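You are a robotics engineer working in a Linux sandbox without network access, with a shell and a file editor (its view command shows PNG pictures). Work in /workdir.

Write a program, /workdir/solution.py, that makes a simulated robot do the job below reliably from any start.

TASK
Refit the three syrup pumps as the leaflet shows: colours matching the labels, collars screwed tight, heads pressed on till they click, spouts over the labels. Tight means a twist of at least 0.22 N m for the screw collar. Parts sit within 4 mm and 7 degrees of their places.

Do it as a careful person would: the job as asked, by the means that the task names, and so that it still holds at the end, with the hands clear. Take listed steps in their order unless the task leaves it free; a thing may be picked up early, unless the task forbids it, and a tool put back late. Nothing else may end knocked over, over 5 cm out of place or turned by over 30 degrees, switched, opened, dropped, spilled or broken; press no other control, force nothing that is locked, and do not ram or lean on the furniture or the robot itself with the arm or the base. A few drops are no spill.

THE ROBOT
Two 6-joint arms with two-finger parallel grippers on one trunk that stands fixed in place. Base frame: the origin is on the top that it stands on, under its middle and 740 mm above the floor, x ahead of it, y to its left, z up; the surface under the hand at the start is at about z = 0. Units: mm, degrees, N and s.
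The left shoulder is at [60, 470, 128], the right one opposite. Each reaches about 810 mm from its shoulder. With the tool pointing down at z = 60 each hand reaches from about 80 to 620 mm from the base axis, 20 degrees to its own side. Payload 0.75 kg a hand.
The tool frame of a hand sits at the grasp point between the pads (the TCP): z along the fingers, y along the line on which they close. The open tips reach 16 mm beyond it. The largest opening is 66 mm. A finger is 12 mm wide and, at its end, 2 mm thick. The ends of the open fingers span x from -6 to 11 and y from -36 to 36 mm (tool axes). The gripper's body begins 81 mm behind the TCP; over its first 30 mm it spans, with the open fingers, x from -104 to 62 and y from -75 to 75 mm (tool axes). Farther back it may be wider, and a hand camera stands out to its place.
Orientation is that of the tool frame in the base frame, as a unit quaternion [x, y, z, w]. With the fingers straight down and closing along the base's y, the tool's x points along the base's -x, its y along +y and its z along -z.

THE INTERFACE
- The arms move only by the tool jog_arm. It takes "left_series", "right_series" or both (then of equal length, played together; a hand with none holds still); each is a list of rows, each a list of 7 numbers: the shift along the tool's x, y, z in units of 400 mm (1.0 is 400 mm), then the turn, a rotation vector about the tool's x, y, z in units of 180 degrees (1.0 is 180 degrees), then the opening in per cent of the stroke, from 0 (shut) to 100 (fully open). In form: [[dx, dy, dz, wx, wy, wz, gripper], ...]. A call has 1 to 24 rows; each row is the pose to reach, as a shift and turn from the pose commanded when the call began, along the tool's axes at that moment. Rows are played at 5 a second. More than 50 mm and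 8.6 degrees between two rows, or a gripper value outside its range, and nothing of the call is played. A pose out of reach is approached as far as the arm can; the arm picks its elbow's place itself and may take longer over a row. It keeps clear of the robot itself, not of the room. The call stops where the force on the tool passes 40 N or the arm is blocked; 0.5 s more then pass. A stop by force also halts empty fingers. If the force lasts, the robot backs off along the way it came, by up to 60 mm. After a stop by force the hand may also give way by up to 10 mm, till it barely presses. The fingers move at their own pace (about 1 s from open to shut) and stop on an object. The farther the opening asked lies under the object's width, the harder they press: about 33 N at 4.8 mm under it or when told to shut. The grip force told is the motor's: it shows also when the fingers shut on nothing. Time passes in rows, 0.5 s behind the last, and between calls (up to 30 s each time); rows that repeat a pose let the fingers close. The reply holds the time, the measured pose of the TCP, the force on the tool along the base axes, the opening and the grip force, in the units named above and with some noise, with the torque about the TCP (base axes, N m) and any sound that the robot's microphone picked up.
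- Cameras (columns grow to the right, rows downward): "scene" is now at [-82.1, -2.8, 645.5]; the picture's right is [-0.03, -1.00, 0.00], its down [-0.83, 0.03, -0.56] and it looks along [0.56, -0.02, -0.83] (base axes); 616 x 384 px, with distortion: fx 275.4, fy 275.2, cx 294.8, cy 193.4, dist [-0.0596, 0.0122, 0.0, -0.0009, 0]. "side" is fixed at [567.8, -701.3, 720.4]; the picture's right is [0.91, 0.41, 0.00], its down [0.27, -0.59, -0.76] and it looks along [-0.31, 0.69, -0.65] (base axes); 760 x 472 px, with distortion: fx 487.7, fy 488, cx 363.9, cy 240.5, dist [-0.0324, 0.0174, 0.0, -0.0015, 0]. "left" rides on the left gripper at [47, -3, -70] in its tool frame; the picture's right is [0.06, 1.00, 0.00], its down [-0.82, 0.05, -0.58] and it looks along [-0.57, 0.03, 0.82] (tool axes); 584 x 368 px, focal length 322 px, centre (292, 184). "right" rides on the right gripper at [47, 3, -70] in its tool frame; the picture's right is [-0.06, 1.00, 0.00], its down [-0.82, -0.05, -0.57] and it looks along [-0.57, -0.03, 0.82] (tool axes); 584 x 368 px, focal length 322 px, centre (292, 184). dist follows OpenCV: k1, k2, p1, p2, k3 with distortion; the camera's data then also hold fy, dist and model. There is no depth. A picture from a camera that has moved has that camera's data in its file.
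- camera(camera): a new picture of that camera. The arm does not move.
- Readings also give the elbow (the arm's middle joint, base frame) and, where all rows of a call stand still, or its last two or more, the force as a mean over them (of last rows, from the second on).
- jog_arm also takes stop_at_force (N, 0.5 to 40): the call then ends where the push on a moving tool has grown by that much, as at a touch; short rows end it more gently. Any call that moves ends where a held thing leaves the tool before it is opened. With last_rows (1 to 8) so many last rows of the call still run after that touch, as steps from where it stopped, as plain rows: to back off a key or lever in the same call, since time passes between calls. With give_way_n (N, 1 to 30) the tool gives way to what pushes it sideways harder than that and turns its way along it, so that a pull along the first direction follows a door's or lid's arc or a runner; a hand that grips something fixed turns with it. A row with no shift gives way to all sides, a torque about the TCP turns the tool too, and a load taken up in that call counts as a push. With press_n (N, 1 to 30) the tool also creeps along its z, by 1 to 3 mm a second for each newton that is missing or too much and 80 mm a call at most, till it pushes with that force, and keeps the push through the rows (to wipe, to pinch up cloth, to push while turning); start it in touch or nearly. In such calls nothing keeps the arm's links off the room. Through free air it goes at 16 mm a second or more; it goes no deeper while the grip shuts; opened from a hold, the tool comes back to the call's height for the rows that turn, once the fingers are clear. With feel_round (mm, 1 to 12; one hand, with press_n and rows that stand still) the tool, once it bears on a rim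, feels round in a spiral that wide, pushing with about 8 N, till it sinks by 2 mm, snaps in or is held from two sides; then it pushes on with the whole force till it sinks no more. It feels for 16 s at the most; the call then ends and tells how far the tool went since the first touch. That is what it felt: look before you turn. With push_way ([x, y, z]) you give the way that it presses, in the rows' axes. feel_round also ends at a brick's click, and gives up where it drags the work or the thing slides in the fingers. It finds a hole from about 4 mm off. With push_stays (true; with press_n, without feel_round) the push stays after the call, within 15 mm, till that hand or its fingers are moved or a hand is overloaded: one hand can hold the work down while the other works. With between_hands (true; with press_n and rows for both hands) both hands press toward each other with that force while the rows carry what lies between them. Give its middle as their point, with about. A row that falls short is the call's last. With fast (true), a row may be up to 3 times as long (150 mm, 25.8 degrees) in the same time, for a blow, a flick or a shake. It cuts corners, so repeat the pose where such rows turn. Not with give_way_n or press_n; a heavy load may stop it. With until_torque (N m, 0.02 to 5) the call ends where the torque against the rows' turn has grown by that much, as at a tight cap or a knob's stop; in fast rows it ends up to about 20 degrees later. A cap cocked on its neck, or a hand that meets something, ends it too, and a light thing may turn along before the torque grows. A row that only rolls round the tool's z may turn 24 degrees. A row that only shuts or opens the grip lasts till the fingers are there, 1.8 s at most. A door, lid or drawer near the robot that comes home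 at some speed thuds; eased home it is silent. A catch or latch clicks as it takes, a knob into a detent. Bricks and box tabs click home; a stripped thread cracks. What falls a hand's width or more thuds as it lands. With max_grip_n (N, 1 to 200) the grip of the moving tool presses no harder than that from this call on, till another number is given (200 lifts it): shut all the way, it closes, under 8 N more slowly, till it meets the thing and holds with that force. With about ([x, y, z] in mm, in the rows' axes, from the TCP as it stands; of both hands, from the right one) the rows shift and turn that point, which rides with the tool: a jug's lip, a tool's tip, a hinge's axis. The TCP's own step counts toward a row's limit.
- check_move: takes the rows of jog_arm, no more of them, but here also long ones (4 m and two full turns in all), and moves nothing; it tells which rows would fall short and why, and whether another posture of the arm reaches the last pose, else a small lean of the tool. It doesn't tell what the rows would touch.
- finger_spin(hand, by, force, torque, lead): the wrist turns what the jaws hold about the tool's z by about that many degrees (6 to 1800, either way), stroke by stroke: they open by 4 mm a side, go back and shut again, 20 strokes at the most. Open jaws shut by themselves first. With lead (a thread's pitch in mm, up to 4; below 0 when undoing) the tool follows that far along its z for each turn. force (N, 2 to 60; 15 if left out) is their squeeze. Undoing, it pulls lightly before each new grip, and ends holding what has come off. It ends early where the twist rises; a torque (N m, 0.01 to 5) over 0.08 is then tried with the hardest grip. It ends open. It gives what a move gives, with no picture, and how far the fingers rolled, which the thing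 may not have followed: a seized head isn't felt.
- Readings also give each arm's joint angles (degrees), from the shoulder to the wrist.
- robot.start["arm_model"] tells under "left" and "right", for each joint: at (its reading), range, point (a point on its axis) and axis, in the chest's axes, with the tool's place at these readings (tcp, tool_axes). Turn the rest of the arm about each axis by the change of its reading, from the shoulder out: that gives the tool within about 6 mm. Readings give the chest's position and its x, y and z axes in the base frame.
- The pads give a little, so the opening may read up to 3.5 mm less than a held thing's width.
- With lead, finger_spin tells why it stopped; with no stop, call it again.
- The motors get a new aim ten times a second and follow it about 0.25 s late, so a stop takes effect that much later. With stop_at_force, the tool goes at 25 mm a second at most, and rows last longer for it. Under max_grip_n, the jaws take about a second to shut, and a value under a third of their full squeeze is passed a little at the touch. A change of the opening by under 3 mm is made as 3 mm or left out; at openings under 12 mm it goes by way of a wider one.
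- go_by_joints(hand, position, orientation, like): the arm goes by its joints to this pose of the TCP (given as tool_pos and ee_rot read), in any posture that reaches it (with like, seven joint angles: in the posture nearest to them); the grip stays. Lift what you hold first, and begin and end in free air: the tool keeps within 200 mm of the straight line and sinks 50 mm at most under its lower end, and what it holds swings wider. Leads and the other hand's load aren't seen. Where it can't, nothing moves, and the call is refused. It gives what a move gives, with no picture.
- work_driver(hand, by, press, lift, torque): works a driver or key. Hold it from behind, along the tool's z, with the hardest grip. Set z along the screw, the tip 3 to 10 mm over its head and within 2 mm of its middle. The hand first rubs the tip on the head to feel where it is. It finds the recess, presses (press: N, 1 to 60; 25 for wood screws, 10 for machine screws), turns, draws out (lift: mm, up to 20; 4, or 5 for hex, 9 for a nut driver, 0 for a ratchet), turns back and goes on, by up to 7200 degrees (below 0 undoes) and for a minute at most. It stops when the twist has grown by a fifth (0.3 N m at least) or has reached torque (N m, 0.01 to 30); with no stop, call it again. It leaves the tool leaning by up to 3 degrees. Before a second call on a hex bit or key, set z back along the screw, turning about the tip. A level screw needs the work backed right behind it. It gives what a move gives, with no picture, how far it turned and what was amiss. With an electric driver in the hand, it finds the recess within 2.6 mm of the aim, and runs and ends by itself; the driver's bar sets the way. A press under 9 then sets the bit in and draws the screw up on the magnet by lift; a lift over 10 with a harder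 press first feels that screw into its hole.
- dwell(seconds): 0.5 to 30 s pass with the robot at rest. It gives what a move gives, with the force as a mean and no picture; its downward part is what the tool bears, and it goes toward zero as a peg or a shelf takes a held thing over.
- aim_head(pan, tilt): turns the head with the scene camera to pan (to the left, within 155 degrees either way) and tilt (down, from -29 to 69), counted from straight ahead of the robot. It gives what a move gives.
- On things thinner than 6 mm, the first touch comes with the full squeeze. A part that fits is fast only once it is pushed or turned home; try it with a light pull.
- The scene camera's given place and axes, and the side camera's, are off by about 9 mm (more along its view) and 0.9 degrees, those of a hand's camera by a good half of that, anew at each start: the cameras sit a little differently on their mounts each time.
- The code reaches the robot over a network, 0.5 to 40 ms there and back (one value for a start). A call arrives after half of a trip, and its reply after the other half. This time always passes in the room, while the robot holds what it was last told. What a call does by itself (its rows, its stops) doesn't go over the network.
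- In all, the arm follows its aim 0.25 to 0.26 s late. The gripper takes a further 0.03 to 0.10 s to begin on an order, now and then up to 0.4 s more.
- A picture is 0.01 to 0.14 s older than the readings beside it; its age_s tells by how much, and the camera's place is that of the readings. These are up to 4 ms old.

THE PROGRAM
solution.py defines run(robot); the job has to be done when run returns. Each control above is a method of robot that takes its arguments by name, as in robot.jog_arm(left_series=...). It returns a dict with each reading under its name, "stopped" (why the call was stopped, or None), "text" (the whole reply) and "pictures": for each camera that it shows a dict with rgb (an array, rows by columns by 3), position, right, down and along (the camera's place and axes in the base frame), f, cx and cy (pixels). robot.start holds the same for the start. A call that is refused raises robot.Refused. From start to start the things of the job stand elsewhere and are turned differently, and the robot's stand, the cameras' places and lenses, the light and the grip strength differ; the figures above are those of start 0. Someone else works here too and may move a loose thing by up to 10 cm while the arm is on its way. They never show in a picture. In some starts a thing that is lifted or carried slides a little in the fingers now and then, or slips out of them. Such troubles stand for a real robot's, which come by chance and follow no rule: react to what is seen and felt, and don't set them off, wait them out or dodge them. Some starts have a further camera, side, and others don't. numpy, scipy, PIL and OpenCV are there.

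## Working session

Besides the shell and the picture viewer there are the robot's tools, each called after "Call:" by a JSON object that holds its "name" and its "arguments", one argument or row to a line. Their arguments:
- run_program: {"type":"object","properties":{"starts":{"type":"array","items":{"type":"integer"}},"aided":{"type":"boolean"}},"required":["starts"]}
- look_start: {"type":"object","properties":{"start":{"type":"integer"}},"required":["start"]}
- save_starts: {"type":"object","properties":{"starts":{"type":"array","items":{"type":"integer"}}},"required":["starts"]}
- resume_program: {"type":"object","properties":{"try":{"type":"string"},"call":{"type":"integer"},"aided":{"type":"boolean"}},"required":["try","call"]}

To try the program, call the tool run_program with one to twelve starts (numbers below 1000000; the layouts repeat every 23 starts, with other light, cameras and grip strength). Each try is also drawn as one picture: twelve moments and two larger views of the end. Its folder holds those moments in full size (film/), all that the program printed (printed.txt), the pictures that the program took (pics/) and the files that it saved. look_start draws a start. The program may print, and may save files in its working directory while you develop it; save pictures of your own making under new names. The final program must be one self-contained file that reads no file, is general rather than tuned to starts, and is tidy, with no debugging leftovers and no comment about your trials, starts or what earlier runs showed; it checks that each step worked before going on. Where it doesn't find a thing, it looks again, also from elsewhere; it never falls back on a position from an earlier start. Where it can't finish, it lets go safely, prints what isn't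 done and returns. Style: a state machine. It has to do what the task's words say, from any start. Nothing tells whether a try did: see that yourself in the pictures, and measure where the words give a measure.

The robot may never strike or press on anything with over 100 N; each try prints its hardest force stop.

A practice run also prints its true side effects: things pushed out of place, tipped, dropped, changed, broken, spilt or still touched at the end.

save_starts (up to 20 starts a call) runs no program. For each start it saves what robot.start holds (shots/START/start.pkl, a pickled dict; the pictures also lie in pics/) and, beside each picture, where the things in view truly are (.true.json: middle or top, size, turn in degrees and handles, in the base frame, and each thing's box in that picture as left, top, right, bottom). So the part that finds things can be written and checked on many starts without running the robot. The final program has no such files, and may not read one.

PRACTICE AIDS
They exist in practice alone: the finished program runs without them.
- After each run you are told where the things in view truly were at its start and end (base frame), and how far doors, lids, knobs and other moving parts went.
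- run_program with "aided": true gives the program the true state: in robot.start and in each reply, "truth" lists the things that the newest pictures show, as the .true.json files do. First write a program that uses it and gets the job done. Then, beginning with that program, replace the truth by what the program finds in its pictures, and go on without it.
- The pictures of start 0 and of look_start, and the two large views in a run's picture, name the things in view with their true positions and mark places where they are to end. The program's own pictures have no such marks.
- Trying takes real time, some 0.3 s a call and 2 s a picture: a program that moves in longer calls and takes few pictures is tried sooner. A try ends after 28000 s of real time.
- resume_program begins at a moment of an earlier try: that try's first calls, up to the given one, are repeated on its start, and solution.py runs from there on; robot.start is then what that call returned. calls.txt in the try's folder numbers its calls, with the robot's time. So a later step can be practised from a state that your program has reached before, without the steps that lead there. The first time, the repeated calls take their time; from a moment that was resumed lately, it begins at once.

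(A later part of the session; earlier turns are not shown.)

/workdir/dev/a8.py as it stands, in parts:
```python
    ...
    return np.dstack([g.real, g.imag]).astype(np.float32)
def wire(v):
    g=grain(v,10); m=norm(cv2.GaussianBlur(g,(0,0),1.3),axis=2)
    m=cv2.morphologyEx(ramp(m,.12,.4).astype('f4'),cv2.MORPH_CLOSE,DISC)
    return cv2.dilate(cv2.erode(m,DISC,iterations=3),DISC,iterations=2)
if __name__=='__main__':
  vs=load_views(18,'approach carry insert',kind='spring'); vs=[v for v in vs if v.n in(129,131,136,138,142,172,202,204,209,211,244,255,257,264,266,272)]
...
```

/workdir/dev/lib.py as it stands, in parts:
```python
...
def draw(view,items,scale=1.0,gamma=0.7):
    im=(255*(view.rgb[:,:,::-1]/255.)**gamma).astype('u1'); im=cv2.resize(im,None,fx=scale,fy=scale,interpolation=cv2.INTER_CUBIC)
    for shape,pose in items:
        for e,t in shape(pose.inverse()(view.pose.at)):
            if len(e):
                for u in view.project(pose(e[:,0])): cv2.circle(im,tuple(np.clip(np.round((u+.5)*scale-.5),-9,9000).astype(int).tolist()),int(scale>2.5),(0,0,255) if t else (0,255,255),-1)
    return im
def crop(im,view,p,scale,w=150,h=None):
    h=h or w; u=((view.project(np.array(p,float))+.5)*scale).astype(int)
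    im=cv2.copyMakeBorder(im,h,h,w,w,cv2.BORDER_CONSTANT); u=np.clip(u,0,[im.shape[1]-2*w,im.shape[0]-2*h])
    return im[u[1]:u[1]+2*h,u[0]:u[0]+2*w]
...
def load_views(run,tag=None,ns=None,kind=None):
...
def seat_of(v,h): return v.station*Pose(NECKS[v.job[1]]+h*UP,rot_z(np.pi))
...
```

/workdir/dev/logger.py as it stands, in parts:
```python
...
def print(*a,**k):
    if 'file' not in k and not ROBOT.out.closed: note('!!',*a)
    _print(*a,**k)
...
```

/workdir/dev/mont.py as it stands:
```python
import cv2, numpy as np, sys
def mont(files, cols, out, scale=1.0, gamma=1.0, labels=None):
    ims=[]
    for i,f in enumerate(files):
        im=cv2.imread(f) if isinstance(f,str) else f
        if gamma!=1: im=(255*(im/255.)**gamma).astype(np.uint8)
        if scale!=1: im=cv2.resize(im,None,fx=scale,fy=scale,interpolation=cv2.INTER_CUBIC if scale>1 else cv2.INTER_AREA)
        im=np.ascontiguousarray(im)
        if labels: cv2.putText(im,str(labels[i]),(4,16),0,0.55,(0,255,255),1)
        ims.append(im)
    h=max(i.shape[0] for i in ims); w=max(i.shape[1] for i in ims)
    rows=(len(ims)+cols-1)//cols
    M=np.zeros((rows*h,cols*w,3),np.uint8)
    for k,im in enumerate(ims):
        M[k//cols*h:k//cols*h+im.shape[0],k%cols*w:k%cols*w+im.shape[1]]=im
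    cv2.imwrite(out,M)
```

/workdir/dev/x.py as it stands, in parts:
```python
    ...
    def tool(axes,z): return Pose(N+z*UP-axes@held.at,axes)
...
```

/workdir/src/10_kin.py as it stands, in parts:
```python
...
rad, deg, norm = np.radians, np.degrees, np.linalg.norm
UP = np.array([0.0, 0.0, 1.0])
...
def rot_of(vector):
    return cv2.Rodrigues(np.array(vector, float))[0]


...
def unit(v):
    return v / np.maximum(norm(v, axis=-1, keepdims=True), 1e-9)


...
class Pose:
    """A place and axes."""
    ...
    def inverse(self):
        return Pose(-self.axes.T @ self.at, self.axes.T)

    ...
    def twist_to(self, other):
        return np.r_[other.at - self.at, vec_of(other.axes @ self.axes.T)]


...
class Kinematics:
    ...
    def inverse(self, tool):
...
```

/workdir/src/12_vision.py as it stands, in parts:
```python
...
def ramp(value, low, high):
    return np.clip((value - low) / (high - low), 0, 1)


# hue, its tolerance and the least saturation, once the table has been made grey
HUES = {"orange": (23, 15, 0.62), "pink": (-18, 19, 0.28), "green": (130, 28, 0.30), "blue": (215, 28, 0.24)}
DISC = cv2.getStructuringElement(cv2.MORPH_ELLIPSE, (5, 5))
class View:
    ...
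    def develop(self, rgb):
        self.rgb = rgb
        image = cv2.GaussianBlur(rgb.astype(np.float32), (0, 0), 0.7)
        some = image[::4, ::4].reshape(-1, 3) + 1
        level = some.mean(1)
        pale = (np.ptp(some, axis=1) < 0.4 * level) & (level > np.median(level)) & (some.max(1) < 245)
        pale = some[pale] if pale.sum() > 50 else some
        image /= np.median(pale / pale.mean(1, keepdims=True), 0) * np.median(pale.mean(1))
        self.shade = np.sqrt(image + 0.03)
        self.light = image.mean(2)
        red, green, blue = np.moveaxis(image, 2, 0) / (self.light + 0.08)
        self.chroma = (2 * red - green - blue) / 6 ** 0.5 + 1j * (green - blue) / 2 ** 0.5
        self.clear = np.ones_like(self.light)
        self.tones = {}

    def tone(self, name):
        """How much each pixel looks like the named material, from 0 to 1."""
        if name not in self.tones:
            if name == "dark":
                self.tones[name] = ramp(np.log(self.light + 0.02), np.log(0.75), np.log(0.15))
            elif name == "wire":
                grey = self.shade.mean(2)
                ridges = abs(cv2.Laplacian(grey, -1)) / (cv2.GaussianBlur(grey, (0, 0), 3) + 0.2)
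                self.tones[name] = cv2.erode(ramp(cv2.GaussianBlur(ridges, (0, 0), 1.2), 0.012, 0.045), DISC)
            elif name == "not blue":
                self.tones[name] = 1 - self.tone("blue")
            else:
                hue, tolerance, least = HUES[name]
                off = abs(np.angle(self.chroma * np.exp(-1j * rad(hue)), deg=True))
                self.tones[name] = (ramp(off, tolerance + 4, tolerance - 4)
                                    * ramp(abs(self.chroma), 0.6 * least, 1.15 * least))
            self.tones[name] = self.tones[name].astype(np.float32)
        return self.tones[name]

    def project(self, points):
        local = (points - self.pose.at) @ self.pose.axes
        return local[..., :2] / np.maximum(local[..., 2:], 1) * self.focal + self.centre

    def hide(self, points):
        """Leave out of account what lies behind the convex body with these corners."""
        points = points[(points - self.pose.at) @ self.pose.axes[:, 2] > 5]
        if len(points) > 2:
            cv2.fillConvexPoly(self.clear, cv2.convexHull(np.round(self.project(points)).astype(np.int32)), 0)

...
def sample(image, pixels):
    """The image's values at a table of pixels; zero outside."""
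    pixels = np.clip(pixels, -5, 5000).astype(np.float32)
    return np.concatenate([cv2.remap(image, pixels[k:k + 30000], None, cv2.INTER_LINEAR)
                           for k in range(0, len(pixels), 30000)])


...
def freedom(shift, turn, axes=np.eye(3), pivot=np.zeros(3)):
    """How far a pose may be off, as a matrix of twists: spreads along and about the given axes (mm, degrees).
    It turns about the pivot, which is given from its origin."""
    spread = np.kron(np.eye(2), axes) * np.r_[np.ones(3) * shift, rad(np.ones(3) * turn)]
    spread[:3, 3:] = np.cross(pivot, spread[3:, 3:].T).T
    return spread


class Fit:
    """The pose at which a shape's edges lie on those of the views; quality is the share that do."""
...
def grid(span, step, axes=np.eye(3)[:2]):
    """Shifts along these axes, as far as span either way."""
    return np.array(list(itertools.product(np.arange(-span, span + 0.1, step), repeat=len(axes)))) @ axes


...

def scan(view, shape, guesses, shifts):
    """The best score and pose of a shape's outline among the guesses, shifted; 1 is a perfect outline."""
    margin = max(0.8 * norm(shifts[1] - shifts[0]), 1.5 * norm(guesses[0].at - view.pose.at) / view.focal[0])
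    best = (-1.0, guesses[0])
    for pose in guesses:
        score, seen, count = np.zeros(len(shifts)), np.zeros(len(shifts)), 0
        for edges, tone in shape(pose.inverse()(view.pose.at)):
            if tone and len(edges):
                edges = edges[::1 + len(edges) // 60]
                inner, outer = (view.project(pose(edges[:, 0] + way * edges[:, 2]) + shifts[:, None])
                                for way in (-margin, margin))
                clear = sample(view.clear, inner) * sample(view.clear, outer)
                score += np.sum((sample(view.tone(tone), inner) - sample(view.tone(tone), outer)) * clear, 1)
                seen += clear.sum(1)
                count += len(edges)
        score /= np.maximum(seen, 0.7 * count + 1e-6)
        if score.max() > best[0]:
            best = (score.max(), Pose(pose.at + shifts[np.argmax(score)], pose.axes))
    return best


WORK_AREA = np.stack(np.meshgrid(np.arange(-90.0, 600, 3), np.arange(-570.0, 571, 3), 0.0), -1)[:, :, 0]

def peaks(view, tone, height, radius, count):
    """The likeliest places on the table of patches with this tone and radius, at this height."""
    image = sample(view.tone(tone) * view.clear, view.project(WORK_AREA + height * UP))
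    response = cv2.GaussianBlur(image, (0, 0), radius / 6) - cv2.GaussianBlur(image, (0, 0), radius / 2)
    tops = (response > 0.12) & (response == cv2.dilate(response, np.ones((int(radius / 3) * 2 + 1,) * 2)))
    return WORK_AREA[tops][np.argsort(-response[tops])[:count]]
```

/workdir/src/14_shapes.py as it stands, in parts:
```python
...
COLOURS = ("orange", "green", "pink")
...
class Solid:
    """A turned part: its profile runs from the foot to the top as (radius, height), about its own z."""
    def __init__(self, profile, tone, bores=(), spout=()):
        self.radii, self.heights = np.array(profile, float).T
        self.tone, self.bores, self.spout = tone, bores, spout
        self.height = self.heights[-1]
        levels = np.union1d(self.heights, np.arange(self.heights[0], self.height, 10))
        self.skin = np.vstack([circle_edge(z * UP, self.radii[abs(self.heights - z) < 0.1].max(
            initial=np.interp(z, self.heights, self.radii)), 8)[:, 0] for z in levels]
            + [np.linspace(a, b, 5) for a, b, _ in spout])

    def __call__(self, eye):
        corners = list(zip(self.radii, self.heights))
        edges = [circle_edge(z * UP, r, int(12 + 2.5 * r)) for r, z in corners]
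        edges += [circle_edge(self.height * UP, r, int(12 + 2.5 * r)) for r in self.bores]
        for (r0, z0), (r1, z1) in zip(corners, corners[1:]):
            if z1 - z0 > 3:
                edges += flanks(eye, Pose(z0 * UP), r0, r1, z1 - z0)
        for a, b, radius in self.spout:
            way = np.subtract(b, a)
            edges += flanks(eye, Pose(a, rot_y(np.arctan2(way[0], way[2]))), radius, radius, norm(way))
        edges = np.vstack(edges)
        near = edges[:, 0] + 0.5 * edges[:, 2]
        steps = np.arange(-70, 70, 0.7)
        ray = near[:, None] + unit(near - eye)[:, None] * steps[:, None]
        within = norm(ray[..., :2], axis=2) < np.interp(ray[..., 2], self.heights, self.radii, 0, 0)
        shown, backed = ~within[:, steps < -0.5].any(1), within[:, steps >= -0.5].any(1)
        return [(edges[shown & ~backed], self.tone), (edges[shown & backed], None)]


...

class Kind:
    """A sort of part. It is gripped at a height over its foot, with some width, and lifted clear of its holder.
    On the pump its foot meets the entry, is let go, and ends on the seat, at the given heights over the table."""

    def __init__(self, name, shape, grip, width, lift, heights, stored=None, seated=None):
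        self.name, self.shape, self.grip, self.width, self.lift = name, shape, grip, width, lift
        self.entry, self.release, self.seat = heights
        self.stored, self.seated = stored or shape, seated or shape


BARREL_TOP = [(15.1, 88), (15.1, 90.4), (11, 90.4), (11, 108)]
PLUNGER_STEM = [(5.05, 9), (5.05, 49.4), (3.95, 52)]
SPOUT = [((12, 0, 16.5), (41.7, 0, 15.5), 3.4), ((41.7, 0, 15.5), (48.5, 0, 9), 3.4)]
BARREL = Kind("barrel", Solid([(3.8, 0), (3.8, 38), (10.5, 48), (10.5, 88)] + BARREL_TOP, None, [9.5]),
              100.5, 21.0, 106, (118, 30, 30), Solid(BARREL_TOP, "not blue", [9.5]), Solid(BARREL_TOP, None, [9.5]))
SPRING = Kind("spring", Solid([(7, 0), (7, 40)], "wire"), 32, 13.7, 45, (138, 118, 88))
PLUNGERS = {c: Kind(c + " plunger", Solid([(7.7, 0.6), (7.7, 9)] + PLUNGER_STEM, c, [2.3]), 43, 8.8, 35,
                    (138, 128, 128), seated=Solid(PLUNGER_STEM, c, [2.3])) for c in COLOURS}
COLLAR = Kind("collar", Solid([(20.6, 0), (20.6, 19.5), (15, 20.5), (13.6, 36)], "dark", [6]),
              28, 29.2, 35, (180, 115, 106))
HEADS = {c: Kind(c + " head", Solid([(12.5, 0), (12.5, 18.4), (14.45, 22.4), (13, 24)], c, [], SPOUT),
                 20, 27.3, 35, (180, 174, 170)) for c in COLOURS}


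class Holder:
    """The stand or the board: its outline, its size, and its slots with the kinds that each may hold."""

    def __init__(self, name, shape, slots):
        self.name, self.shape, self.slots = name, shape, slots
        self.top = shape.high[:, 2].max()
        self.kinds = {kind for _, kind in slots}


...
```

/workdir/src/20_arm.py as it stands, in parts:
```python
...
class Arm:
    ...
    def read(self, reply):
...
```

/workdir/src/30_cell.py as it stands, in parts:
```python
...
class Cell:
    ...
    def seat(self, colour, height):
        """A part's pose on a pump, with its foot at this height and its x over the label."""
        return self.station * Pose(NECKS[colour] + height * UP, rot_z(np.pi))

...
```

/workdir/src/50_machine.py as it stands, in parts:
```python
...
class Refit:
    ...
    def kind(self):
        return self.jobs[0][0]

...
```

View /workdir/pics/a.png

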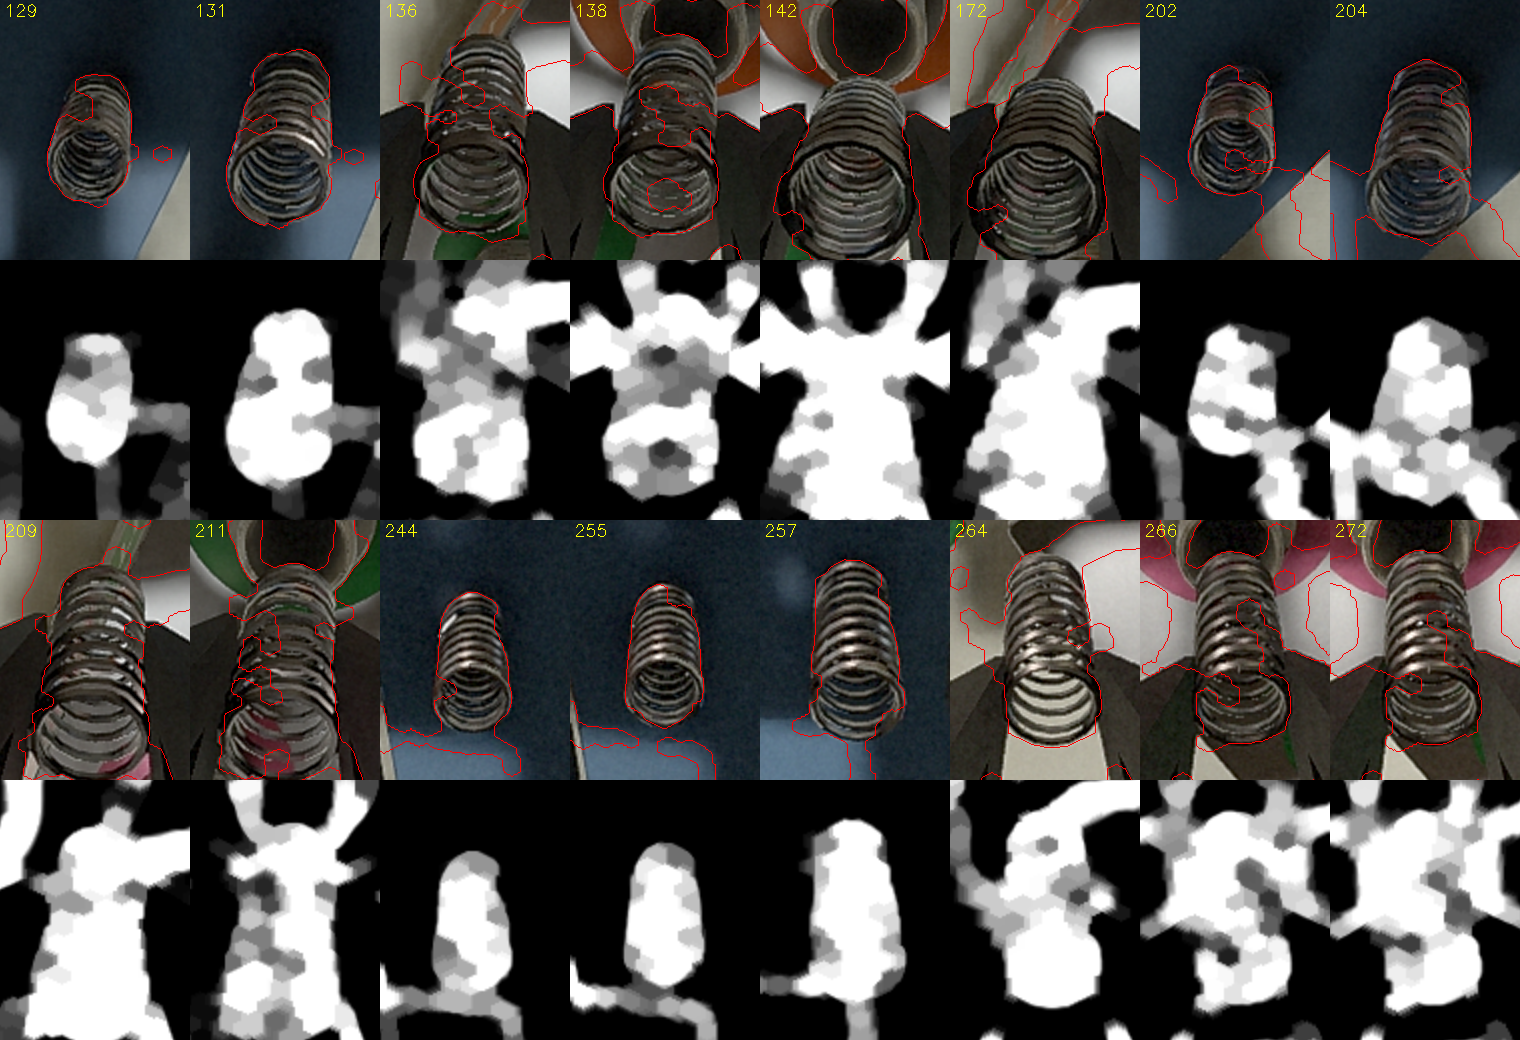

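```bash
cd /workdir/dev && python3 - <<'E'
s=open('a8.py').read()
a=s.index('def wire(v)'); b=s.index("if __name__")
s=s[:a]+'''def floor(v,x):
    bands = np.searchsorted(np.quantile(v.light, (0.1, 0.3, 0.5, 0.7)), v.light)
    return np.array([np.median(x[bands == k]) for k in range(5)])[bands]
def wire(v):
    r=cv2.GaussianBlur(abs(cv2.Laplacian(cv2.GaussianBlur(v.shade.mean(2),(0,0),0.7),-1)),(0,0),1.2)
    m=ramp(r/(cv2.GaussianBlur(floor(v,r),(0,0),3)+0.0005),1.7,3.2).astype('f4')
    return cv2.dilate(cv2.erode(m,DISC,iterations=2),DISC)
'''+s[b:]
open('a8.py','w').write(s)
E
python3 a8.py
```

```text
(no output)
```

View /workdir/pics/a.png

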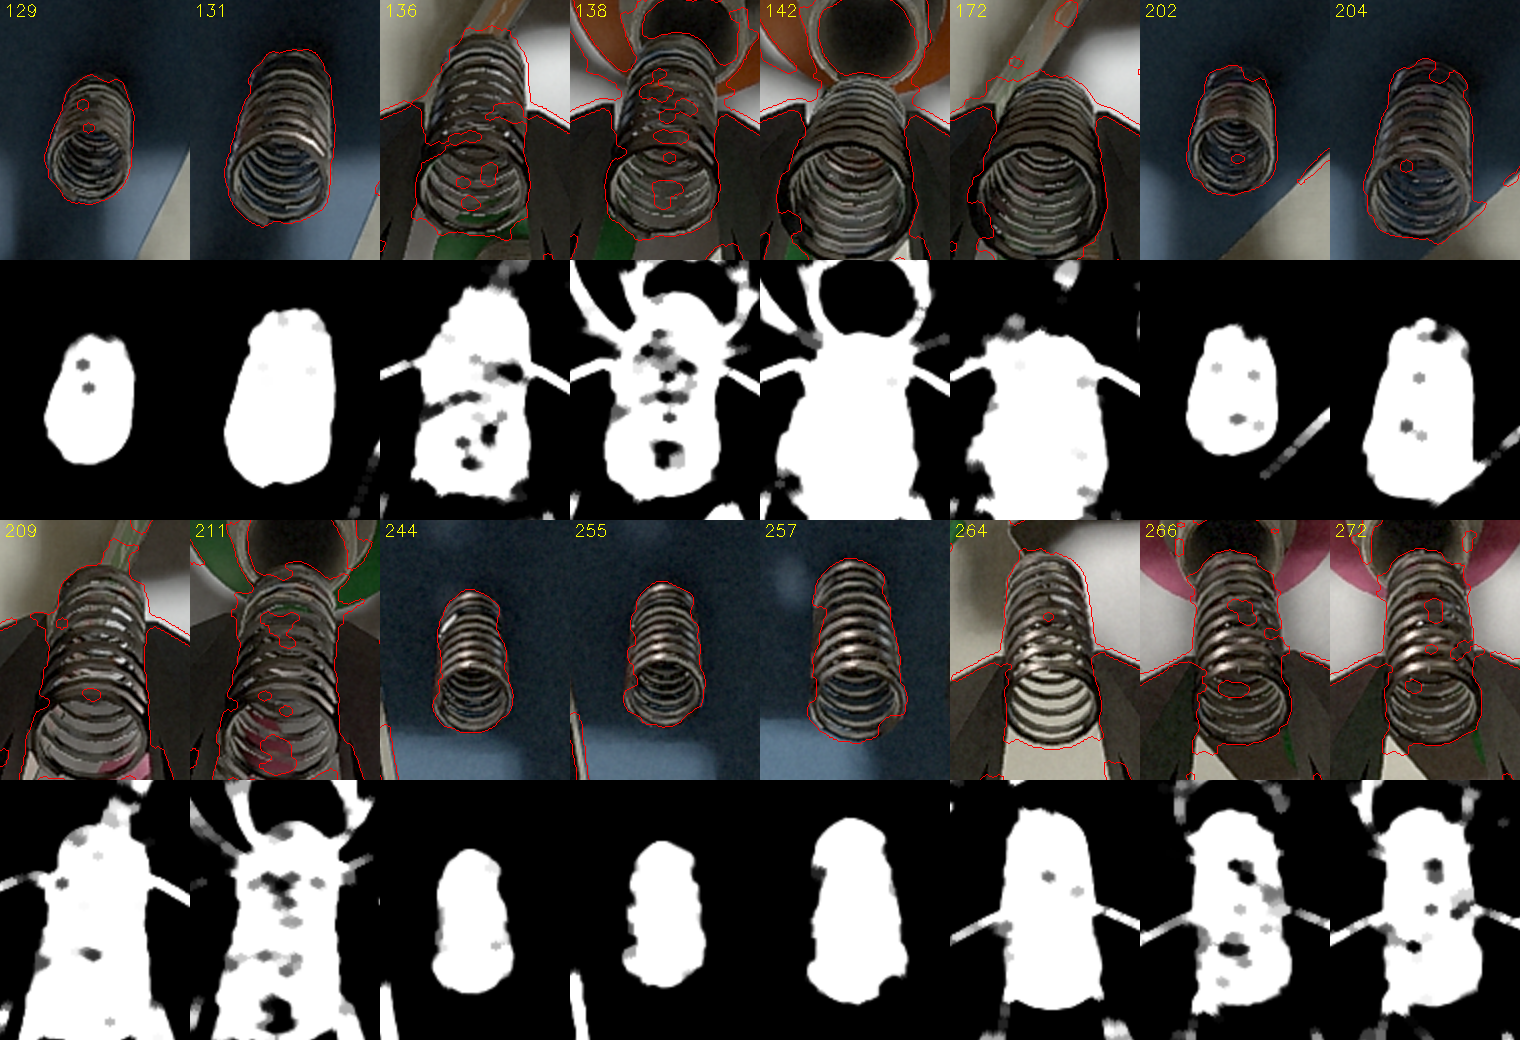

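```bash
cd /workdir && python3 - <<'E'
def sub(f,a,b,cnt=1):
    s=open(f).read(); assert a in s,(f,a); open(f,'w').write(s.replace(a,b) if cnt==0 else s.replace(a,b,cnt))
V='src/12_vision.py'
sub(V,'''                grey = self.shade.mean(2)
                ridges = abs(cv2.Laplacian(grey, -1)) / (cv2.GaussianBlur(grey, (0, 0), 3) + 0.2)
                self.tones[name] = cv2.erode(ramp(cv2.GaussianBlur(ridges, (0, 0), 1.2), 0.012, 0.045), DISC)
''','''                ridges = blurred(abs(cv2.Laplacian(blurred(self.shade.mean(2), 0.7), -1)), 1.2)
                self.tones[name] = cv2.dilate(cv2.erode(ramp(ridges / (self.noise(ridges) + 5e-4), 1.7, 3.2),
                                                        DISC, iterations=2), DISC)
''')
sub(V,'''    def project(self, points):''','''    def noise(self, values):
        """For each pixel, the median of these values over the pixels that are about as light."""
        bands = np.searchsorted(np.quantile(self.light, (0.1, 0.3, 0.5, 0.7)), self.light)
        medians = np.array([np.median(values[bands == k]) if (bands == k).any() else 0 for k in range(5)])
        return blurred(medians[bands], 3)

    def grain(self):
        """Each pixel's gradient with its angle doubled, of a length near 1 where it stands out of the noise."""
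        if "grain" not in self.tones:
            right, down = (cv2.Sobel(self.shade, -1, *way) for way in ((1, 0), (0, 1)))
            energy = np.sum(right ** 2 + down ** 2, 2)
            doubled = np.sum((right + 1j * down) ** 2, 2) / (energy + 5 * self.noise(energy) + 1e-3)
            self.tones["grain"] = np.dstack([doubled.real, doubled.imag]).astype(np.float32)
        return self.tones["grain"]

    def project(self, points):''')
sub(V,'''# hue, its tolerance''','''def blurred(image, width):
    return cv2.GaussianBlur(image, (0, 0), width)


# hue, its tolerance''')
sub(V,"image = cv2.GaussianBlur(rgb.astype(np.float32), (0, 0), 0.7)","image = blurred(rgb.astype(np.float32), 0.7)")
sub(V,"response = cv2.GaussianBlur(image, (0, 0), radius / 6) - cv2.GaussianBlur(image, (0, 0), radius / 2)","response = blurred(image, radius / 6) - blurred(image, radius / 2)")
s=open(V).read(); a=s.index("def scan("); b=s.index("WORK_AREA =")
s=s[:a]+'''def by_tone(view, shape, pose, shifts):
    """For each shift: how much more of its tone the shape has inside its outline than outside."""
    margin = max(0.8 * norm(shifts[1] - shifts[0]), 1.5 * norm(pose.at - view.pose.at) / view.focal[0])
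    score, seen, count = np.zeros(len(shifts)), np.zeros(len(shifts)), 0
    for edges, tone in shape(pose.inverse()(view.pose.at)):
        if tone and len(edges):
            edges = edges[::1 + len(edges) // 60]
            inner, outer = (view.project(pose(edges[:, 0] + way * edges[:, 2]) + shifts[:, None])
                            for way in (-margin, margin))
            clear = sample(view.clear, inner) * sample(view.clear, outer)
            score += np.sum((sample(view.tone(tone), inner) - sample(view.tone(tone), outer)) * clear, 1)
            seen += clear.sum(1)
            count += len(edges)
    return score / np.maximum(seen, 0.7 * count + 1e-6)


def by_grain(view, shape, pose, shifts):
    """For each shift: how well the picture's edges run along those of the shape."""
    edges = np.vstack([edges for edges, _ in shape(pose.inverse()(view.pose.at))])
    points = pose(edges[:, 0])
    right, down = unit(view.project(points + 0.1 * edges[:, 1] @ pose.axes.T) - view.project(points)).T
    pixels = view.project(points + shifts[:, None])
    clear = sample(view.clear, pixels)
    along = np.sum(sample(view.grain(), pixels) * np.c_[down ** 2 - right ** 2, -2 * right * down], 2)
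    return np.sum(along * clear, 1) / np.maximum(clear.sum(1), 0.5 * len(edges))


def scan(view, shape, guesses, shifts, cue=by_tone, tolls=0.0):
    """The best score and pose of a shape among the guesses, shifted; 1 is perfect. Tolls tip the choice."""
    scores = np.array([cue(view, shape, pose, shifts) for pose in guesses])
    guess, shift = np.unravel_index(np.argmax(scores - tolls), scores.shape)
    return scores[guess, shift], Pose(guesses[guess].at + shifts[shift], guesses[guess].axes)


'''+s[b:]
open(V,'w').write(s)
S='src/14_shapes.py'
sub(S,'''        self.height = self.heights[-1]
''','''        self.height, self.lowest = self.heights[-1], 0.0
''')
sub(S,'''    def __call__(self, eye):
        corners = list''','''    def above(self, lowest, tone):
        """The same part where it shows only above some height."""
        shown = copy.copy(self)
        shown.lowest, shown.tone = lowest, tone
        return shown

    def __call__(self, eye):
        corners = list''')
sub(S,'''        edges = np.vstack(edges)
        near =''','''        edges = np.vstack(edges)
        edges = edges[edges[:, 0, 2] >= self.lowest]
        near =''')
s=open(S).read(); a=s.index("class Kind:"); b=s.index("class Holder:")
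s=s[:a]+'''class Kind:
    """A sort of part. It is gripped at a height over its foot, with some width, and lifted clear of its holder.
    On the pump its foot meets the entry, is let go, and ends on the seat, at the given heights over the table.
    In a holder and on the pump, it shows from the height that is sunk upward."""

    def __init__(self, name, shape, grip, width, lift, heights, sunk=0.0):
        self.name, self.shape, self.grip, self.width, self.lift = name, shape, grip, width, lift
        self.entry, self.release, self.seat = heights
        self.stored, self.seated = shape.above(sunk, shape.tone or "not blue"), shape.above(sunk, shape.tone)


SPOUT = [((12, 0, 16.5), (41.7, 0, 15.5), 3.4), ((41.7, 0, 15.5), (48.5, 0, 9), 3.4)]
BARREL = Kind("barrel", Solid([(3.8, 0), (3.8, 38), (10.5, 48), (10.5, 88), (15.1, 88), (15.1, 90.4), (11, 90.4), (11, 108)],
                              None, [9.5]), 100.5, 21.0, 106, (118, 30, 30), 87.9)
SPRING = Kind("spring", Solid([(7.3, 1), (7.3, 39)], "wire"), 32, 13.7, 45, (138, 118, 88), 12)
PLUNGERS = {c: Kind(c + " plunger", Solid([(7.7, 0.6), (7.7, 9), (5.05, 9), (5.05, 49.4), (3.95, 52)], c, [2.3]),
                    43, 8.8, 35, (138, 128, 128), 9.5) for c in COLOURS}
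COLLAR = Kind("collar", Solid([(20.6, 0), (20.6, 19.5), (15, 20.5), (13.6, 36)], "dark", [6]),
              30.5, 28.6, 35, (180, 115, 106))
HEADS = {c: Kind(c + " head", Solid([(12.5, 0), (12.5, 18.4), (14.45, 22.4), (13, 24)], c, [], SPOUT),
                 20, 27.3, 35, (181, 176, 170)) for c in COLOURS}


'''+s[b:]
open(S,'w').write(s)
E
cat > dev/a9.py <<'E'
from lib import *
def in_hand(view,kind,held):
    pose=view.tool*held; side,up=view.tool.axes[:,1],pose.axes[:,2]
    axes=np.array([unit(np.cross(side,up)),np.cross(up,unit(np.cross(side,up))),up]).T
    pivot=Pose(pose(kind.grip*UP)); tilts=np.arange(-12,12.1,1.5)
    guesses=[pivot*Pose(axes=rot_of(side*rad(t)))*pivot.inverse()*pose for t in tilts]
    shifts=np.array(list(itertools.product(np.arange(-14,14.1,.7),(-.5,0,.5),np.arange(-3,3.1,.5))))[:,::-1]
    tolls=0.015*shifts[:,0]**2+0.01*np.sqrt(1+shifts[:,2]**2)+0.008*np.sqrt(4+tilts[:,None]**2)
    score,p=scan(view,kind.shape,guesses,shifts@axes.T,by_tone if kind is SPRING else by_grain,tolls)
    fit=Fit([view],kind.shape,p,freedom((.5,.3,.4 if kind is SPRING else 1),(0.5,1.5,3),axes,kind.grip*up),(3,2,2))
    f=lambda q:np.r_[pose.twist_to(q)[:3]@axes,deg(pose.twist_to(q)[3:]@axes)]
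    return score,p,fit,f(p),f(fit.pose)
if __name__=='__main__':
  np.set_printoptions(precision=1)
  vs=load_views(sys.argv[1],'carry insert',kind=sys.argv[2] if len(sys.argv)>2 else None); ims=[]; vs=[v for v in vs if v.n<730 or v.n>1080]
  for v in vs:
    t0=time.time(); s,p,fit,a,b=in_hand(v,v.kind,v.held); print(v.n,v.kind.name,'%.2f'%s,a[[0,1,2,4]],'%.2f'%fit.quality,b,'%.1f'%(time.time()-t0))
    ims.append(crop(draw(v,[(v.kind.shape,fit.pose)],2),v,p([0,0,v.kind.grip-8]),2,100,130))
  mont(ims[:32],8,'/workdir/pics/a.png',labels=[v.n for v in vs])
E
cd dev; python3 a9.py 18 spring; python3 a9.py 18 r | grep -v spring | head -40
```

```text
136 spring 0.48 [ 0.3  0.5  1.4 -1.5] 0.46 [ 1.  -0.   1.4 -0.2 -2.4  0.6] 0.2
138 spring 0.34 [ 0.8 -0.   1.4 -1.5] 0.38 [ 1.5  0.3  1.4  0.2 -2.9 -0. ] 0.2
142 spring 0.28 [ 4.8 -0.5  5.8 -6. ] 0.20 [ 4.8 -0.5  5.6 -0.2 -6.5 -0.8] 0.2
147 spring 0.24 [-0.8  0.5  7.7  1.5] 0.25 [-1.7  0.6  7.6  0.1  2.3 -0. ] 0.2
153 spring 0.31 [ 3.   0.5  6.4 -4.5] 0.33 [ 3.5  1.   6.4  0.5 -4.9  0.1] 0.2
159 spring 0.19 [ 0.8  0.5 -1.4 -1.5] 0.18 [ 1.   0.3 -1.4  0.  -1.6  0.4] 0.2
164 spring 0.28 [ 3.  -0.   7.1 -4.5] 0.26 [ 2.8  0.   7.  -0.  -4.2 -0.1] 0.2
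172 spring 0.23 [-1.  -0.5  9.1  0. ] 0.24 [-0.4 -0.8  9.1  0.  -0.8  0.2] 0.2
174 spring 0.19 [-1.3  0.5  8.4  1.5] 0.33 [-2.1  0.9  8.3  0.3  2.3  0.1] 0.2
179 spring 0.29 [-2.5  0.5  7.8  4.5] 0.28 [-3.3  0.7  7.7  0.2  5.3 -0.5] 0.2
183 spring 0.21 [ 2.  -0.   0.1 -4.5] 0.23 [ 2.1 -0.4  0.1 -0.2 -4.5  0.7] 0.2
189 spring 0.22 [ 3.3  0.5 -0.5 -6. ] 0.27 [ 4.3  1.1 -0.5  0.3 -7.1 -1.1] 0.2
195 spring 0.18 [-0.   0.5  7.7  0. ] 0.25 [-0.3  0.5  7.6 -0.   0.5 -0. ] 0.2
209 spring 0.57 [  5.7   0.5 -11.2 -12. ] 0.64 [  6.9  -0.  -11.2  -0.7 -13.9  -1.4] 0.2
211 spring 0.29 [ 0.8  0.5  6.3 -1.5] 0.48 [ 1.8  0.3  6.3  0.  -2.7  0.6] 0.2
217 spring 0.33 [ 1.2  0.5  7.  -3. ] 0.45 [ 1.7  0.5  6.8  0.2 -4.   0.8] 0.2
222 spring 0.26 [ 1.3  0.5  5.6 -1.5] 0.49 [ 2.   0.5  5.5  0.2 -2.3  0.5] 0.2
228 spring 0.33 [ 1.2  0.5  7.  -3. ] 0.42 [ 1.7  0.4  6.9 -0.  -3.9  0.3] 0.2
233 spring 0.30 [ 0.8  0.5  6.3 -1.5] 0.36 [ 1.8  0.4  6.3  0.1 -2.6  0.6] 0.2
264 spring 0.88 [-0.5  0.5  2.8  0. ] 0.59 [ 0.2  0.2  2.8 -0.3 -0.7 -0. ] 0.2
266 spring 0.71 [-0.   0.5  1.4  0. ] 0.66 [ 0.8  0.3  1.3 -0.4 -1.5 -0.2] 0.2
272 spring 0.68 [0.  0.5 1.4 0. ] 0.74 [ 0.5  0.5  1.3 -0.2 -0.9 -0.2] 0.2
277 spring 0.74 [-0.5  0.5  1.4  0. ] 0.62 [ 0.2  0.3  1.4 -0.3 -0.8 -0.1] 0.2
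282 spring 0.59 [-0.5  0.   1.4  0. ] 0.53 [-0.4  0.3  1.4 -0.1  0.1  0. ] 0.2
79 barrel 0.72 [-0.5  0.   1.4  0. ] 0.73 [-0.4  0.1  1.1  0.1 -0.1 -0. ] 0.7
81 barrel 0.67 [-0.5  0.   1.4  0. ] 0.74 [-0.3  0.2  1.   0.1 -0.  -0. ] 0.6
97 barrel 0.75 [-0.5 -0.   1.4  0. ] 0.73 [-0.3  0.2  1.2  0.  -0.1 -0. ] 0.7
99 barrel 0.65 [-0.  -0.   0.7  0. ] 0.73 [-0.2  0.2  1.2  0.1 -0.1 -0.1] 0.6
115 barrel 0.66 [ 1.   0.  -0.7  0. ] 0.70 [ 0.8  0.2 -0.3  0.1 -0.1 -0.1] 0.7
117 barrel 0.62 [ 1.   0.  -0.7  0. ] 0.65 [ 1.1  0.  -0.5 -0.  -0.2 -0. ] 0.7
297 orange plunger 0.65 [ 0.6 -0.   0.7 -1.5] 0.73 [ 0.3  0.2  0.7 -0.1 -0.9 -0.3] 0.4
299 orange plunger 0.62 [ 0.5 -0.  -0.7  0. ] 0.71 [ 0.5  0.2 -0.6  0.1 -0.2 -0. ] 0.4
314 green plunger 0.61 [0. 0. 0. 0.] 0.51 [ 0.  -0.1  0.1 -0.3 -0.2 -0.1] 0.5
316 green plunger 0.57 [0. 0. 0. 0.] 0.62 [ 0.  -0.   0.  -0.3 -0.2 -0.1] 0.5
330 pink plunger 0.73 [ 1.   0.  -0.7  0. ] 0.83 [ 0.7  0.4 -0.5  0.3 -0.1 -0. ] 0.4
332 pink plunger 0.73 [ 1.   0.  -0.7  0. ] 0.89 [ 0.6  0.3 -0.5  0.1 -0.  -0. ] 0.4
359 collar 0.52 [ 0.5  0.5 -0.   0. ] 0.76 [ 0.5  0.6  0.1  0.  -0.3 -0. ] 0.6
361 collar 0.50 [ 0.5  0.5 -0.   0. ] 0.71 [ 0.4  0.6  0.1 -0.1 -0.2 -0. ] 0.6
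365 collar 0.48 [ 0.5  0.5 -0.   0. ] 0.76 [ 0.4  0.6  0.  -0.  -0.1  0. ] 0.6
419 collar 0.53 [ 1.   0.5 -0.   0. ] 0.54 [ 0.2  0.5  0.4 -0.1  1.1  0.1] 0.6
421 collar 0.53 [ 1.   0.5 -0.   0. ] 0.60 [ 0.8 -0.   0.1 -0.8  0.3  0.1] 0.6
481 collar 0.52 [ 0.5  0.5 -0.   0. ] 0.60 [-0.2  0.2  0.1 -0.6  1.   0.4] 0.6
483 collar 0.57 [-0.   0.5  0.7  0. ] 0.61 [-1.   0.6  0.7  0.   1.8  0.1] 0.6
530 orange head 0.66 [0.  0.5 0.7 0. ] 0.74 [0.2 0.7 0.3 0.3 0.5 0.4] 0.6
532 orange head 0.65 [-0.   0.5  0.   1.5] 0.69 [0.2 0.6 0.1 0.1 1.  0.5] 0.6
537 orange head 0.61 [ 0.5  0.5 -0.   0. ] 0.64 [ 0.2  0.6  0.1 -0.   0.7  0.3] 0.5
541 orange head 0.61 [ 0.5  0.5 -0.   0. ] 0.64 [0.3 0.6 0.1 0.  0.8 0.4] 0.6
546 orange head 0.61 [ 0.5  0.5 -0.   0. ] 0.62 [0.3 0.6 0.1 0.  0.7 0.3] 0.6
551 orange head 0.61 [ 0.5  0.5 -0.   0. ] 0.63 [0.3 0.6 0.1 0.  0.8 0.4] 0.5
557 orange head 0.61 [0.5 0.5 0.  1.5] 0.62 [-0.2  0.5  0.1 -0.1  2.6  0.5] 0.5
566 orange head 0.61 [-0.   0.5  0.   1.5] 0.73 [-0.5  0.7  0.3  0.2  2.5  0.8] 0.5
568 orange head 0.62 [-0.5  0.5  0.   3. ] 0.63 [-0.4  0.6  0.1  0.1  2.9  0.8] 0.5
572 orange head 0.60 [0.5 0.5 0.  1.5] 0.60 [-0.3  0.6  0.   0.   2.7  0.7] 0.5
576 orange head 0.60 [0.5 0.5 0.  1.5] 0.60 [-0.3  0.5  0.   0.   2.8  0.7] 0.6
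582 orange head 0.56 [-0.   0.5  0.   3. ] 0.61 [-1.   0.6  0.1 -0.   4.6  0.9] 0.6
587 orange head 0.56 [-0.   0.5  0.   3. ] 0.62 [-1.   0.6  0.1  0.1  4.6  1. ] 0.6
592 orange head 0.54 [-0.5  0.5  0.   3. ] 0.60 [-1.   0.6  0.2  0.   4.5  1. ] 0.6
600 orange head 0.63 [ 0.5  0.5 -0.7  3. ] 0.72 [-0.7  0.8 -0.1  0.3  4.2  1.3] 0.6
614 orange head 0.62 [0.5 0.5 0.7 0. ] 0.78 [0.6 0.7 0.7 0.2 0.3 1.4] 0.5
616 orange head 0.60 [0.5 0.5 0.7 0. ] 0.71 [0.5 0.7 0.7 0.1 0.5 1.5] 0.6
620 orange head 0.57 [0.5 0.5 0.7 0. ] 0.69 [0.5 0.7 0.8 0.1 0.4 1.4] 0.6
626 orange head 0.57 [ 1.5  0.5  0.7 -1.5] 0.69 [0.6 0.7 0.6 0.1 0.4 1.4] 0.6
631 orange head 0.58 [ 1.5  0.5  0.7 -1.5] 0.66 [0.7 0.6 0.7 0.1 0.2 1.4] 0.6
636 orange head 0.56 [0.5 0.5 0.7 0. ] 0.70 [0.4 0.7 0.8 0.1 0.5 1.6] 0.6
```

```bash
cd /workdir/dev && cat > a10.py <<'E'
from lib import *
from a9 import in_hand
np.set_printoptions(precision=1)
vs=load_views(sys.argv[1],'carry insert',kind=sys.argv[2]); ims=[]
for v in vs:
    w=copy.copy(v); w.clear=np.ones_like(v.clear)
    s,p,fit,a,b=in_hand(w,v.kind,v.held)
    v.hide(fit.pose(v.kind.shape.skin*1.05)); seat=seat_of(v,30)
    sc,q=scan(v,BARREL.seated,[seat],grid(3,.5),by_grain); f2=Fit([v],BARREL.seated,q,freedom((1,1,.3),0),(3,2,2))
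    print(v.n,v.tag,'%.2f'%s,a[[0,1,2,4]],'%.2f'%fit.quality,b[[0,1,2,4]],'| foot',fit.pose.at-seat.at,'mouth %.2f %.2f'%(sc,f2.quality),f2.pose.at-seat.at, v.tool.axes[:2,0])
    ims.append(crop(draw(v,[(v.kind.shape,fit.pose),(BARREL.seated,f2.pose)],2),v,p([0,0,v.kind.grip-15]),2,100,170))
mont(ims[:24],8,'/workdir/pics/a.png',labels=[v.n for v in vs])
E
python3 a10.py 18 spring
```

```text
136 carry 0.54 [0.5 0.5 1.4 0. ] 0.48 [ 1.5 -0.   1.3 -0.9] | foot [-65.2  -3.  150.2] mouth 0.82 0.88 [ 0.1 -1.2 -0.1] [-0.5  0.9]
138 insert 0.54 [ 1. -0. -0.  0.] 0.53 [ 2.   0.2 -0.2 -1.3] | foot [ -1.5  -3.5 122. ] mouth 0.55 0.56 [-0.4 -1.1  0.3] [-0.5  0.9]
142 insert 0.61 [ 3.5 -0.   9.5 -9. ] 0.46 [ 3.1 -0.   9.3 -8.5] | foot [  1.7  -4.1 130.2] mouth 0.60 0.67 [ 0.5 -1.3  0.3] [-0.5  0.9]
147 insert 0.65 [  5.2  -0.   10.5 -12. ] 0.61 [  5.7   0.2  10.4 -13.3] | foot [  4.   -5.6 133.7] mouth 0.57 0.61 [ 0.7 -1.4  0.4] [-0.5  0.9]
153 insert 0.57 [ 2.3 -0.   9.3 -6. ] 0.47 [ 2.2 -0.   9.2 -6.5] | foot [  3.6  -3.1 136.2] mouth 0.60 0.70 [ 0.6 -0.9  0.3] [-0.5  0.9]
159 insert 0.55 [ 3.5 -0.   9.5 -9. ] 0.39 [ 3.3  0.   9.5 -8.9] | foot [  1.3  -4.5 134.8] mouth 0.61 0.65 [ 0.5 -0.9  0.3] [-0.5  0.9]
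164 insert 0.57 [ 2.3 -0.   9.3 -6. ] 0.54 [ 2.6 -0.1  9.2 -7.3] | foot [  3.4  -1.7 135.4] mouth 0.64 0.64 [ 1.3 -1.   0.3] [-0.5  0.9]
172 carry 0.59 [  4.8   0.5   9.6 -10.5] 0.60 [  5.7   0.1   9.6 -12. ] | foot [-59.9  -7.9 159.4] mouth 0.83 0.85 [ 1.1 -0.3  0. ] [-0.5  0.9]
174 insert 0.62 [  4.7  -0.   10.5 -12. ] 0.57 [  4.6   0.1  10.6 -11.9] | foot [  2.1  -4.4 131.6] mouth 0.56 0.64 [ 0.8 -0.9  0.4] [-0.5  0.9]
179 insert 0.61 [  5.2  -0.    9.8 -12. ] 0.51 [  5.1   0.1  10.1 -12.2] | foot [  2.8  -4.5 133.2] mouth 0.61 0.66 [ 0.8 -0.9  0.4] [-0.5  0.9]
183 insert 0.60 [ 2.7 -0.  10.1 -7.5] 0.49 [ 3.  -0.1  9.8 -8.4] | foot [  1.6  -3.4 135.3] mouth 0.59 0.64 [ 0.7 -1.1  0.4] [-0.5  0.9]
189 insert 0.55 [ 2.3 -0.   9.3 -6. ] 0.49 [ 2.4  0.   9.2 -6.8] | foot [  2.7  -2.5 134.4] mouth 0.56 0.66 [ 1.  -0.8  0.3] [-0.5  0.9]
195 insert 0.62 [  5.2  -0.   10.5 -12. ] 0.58 [  5.1   0.1  10.6 -12.5] | foot [  1.6  -6.1 135. ] mouth 0.59 0.66 [ 0.6 -1.4  0.4] [-0.5  0.9]
209 carry 0.59 [ 1.8  0.5  5.6 -1.5] 0.49 [ 2.3  0.1  5.2 -2.3] | foot [-65.2   5.3 152.4] mouth 0.69 0.83 [-0.5 -0.3  0. ] [-0.4  0.9]
211 insert 0.58 [1.5 0.5 4.9 0. ] 0.46 [ 2.4  0.1  4.6 -0.9] | foot [  0.7  -3.5 125. ] mouth 0.62 0.61 [-0.7  0.2  0.3] [-0.3  0.9]
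217 insert 0.58 [1.5 0.5 4.9 0. ] 0.42 [ 2.3  0.3  4.8 -0.8] | foot [  2.4  -2.6 111.8] mouth 0.52 0.63 [-0.7 -0.2  0.1] [-0.3  0.9]
222 insert 0.54 [2.  0.5 4.2 0. ] 0.38 [ 2.6  0.4  4.  -1.1] | foot [  0.7  -1.5 121.7] mouth 0.48 0.61 [ 0.1 -0.9  0.3] [-0.3  0.9]
228 insert 0.56 [ 1.8  0.5  5.6 -1.5] 0.52 [ 2.2  0.2  5.3 -2.2] | foot [  2.7  -4.1 122.4] mouth 0.53 0.66 [ 0.  -1.   0.3] [-0.3  0.9]
233 insert 0.56 [2.  0.5 3.5 0. ] 0.51 [ 2.9  0.2  3.3 -1.4] | foot [ -1.4  -3.3 121.8] mouth 0.52 0.67 [ 0.2 -1.1  0.3] [-0.3  0.9]
264 carry 0.72 [-0.   0.5  2.1  0. ] 0.57 [ 0.6  0.2  1.9 -0.6] | foot [ 36.8 -54.4 128. ] mouth 0.87 0.88 [-1.  -0.5 -0.1] [-0.5 -0.9]
266 insert 0.61 [0.5 0.5 0.7 0. ] 0.67 [ 1.2  0.3  0.5 -1.1] | foot [ -0.7   0.8 123.9] mouth 0.61 0.67 [-0.3  0.3  0.2] [-0.5 -0.9]
272 insert 0.60 [0.  0.5 1.4 0. ] 0.72 [ 0.6  0.5  1.2 -1. ] | foot [ -0.8   2.3 123.2] mouth 0.65 0.70 [-0.2  0.3  0.3] [-0.5 -0.9]
277 insert 0.64 [0.  0.5 0.7 0. ] 0.67 [ 0.5  0.3  0.7 -0.5] | foot [ -1.6   1.8 120.4] mouth 0.66 0.60 [-0.4  0.5  0.2] [-0.5 -0.9]
282 insert 0.55 [-0.8 -0.   1.4  1.5] 0.59 [-0.4  0.3  1.2  1.1] | foot [  1.   -0.7 120.7] mouth 0.65 0.66 [-0.1  0.5  0.3] [-0.5 -0.9]
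```

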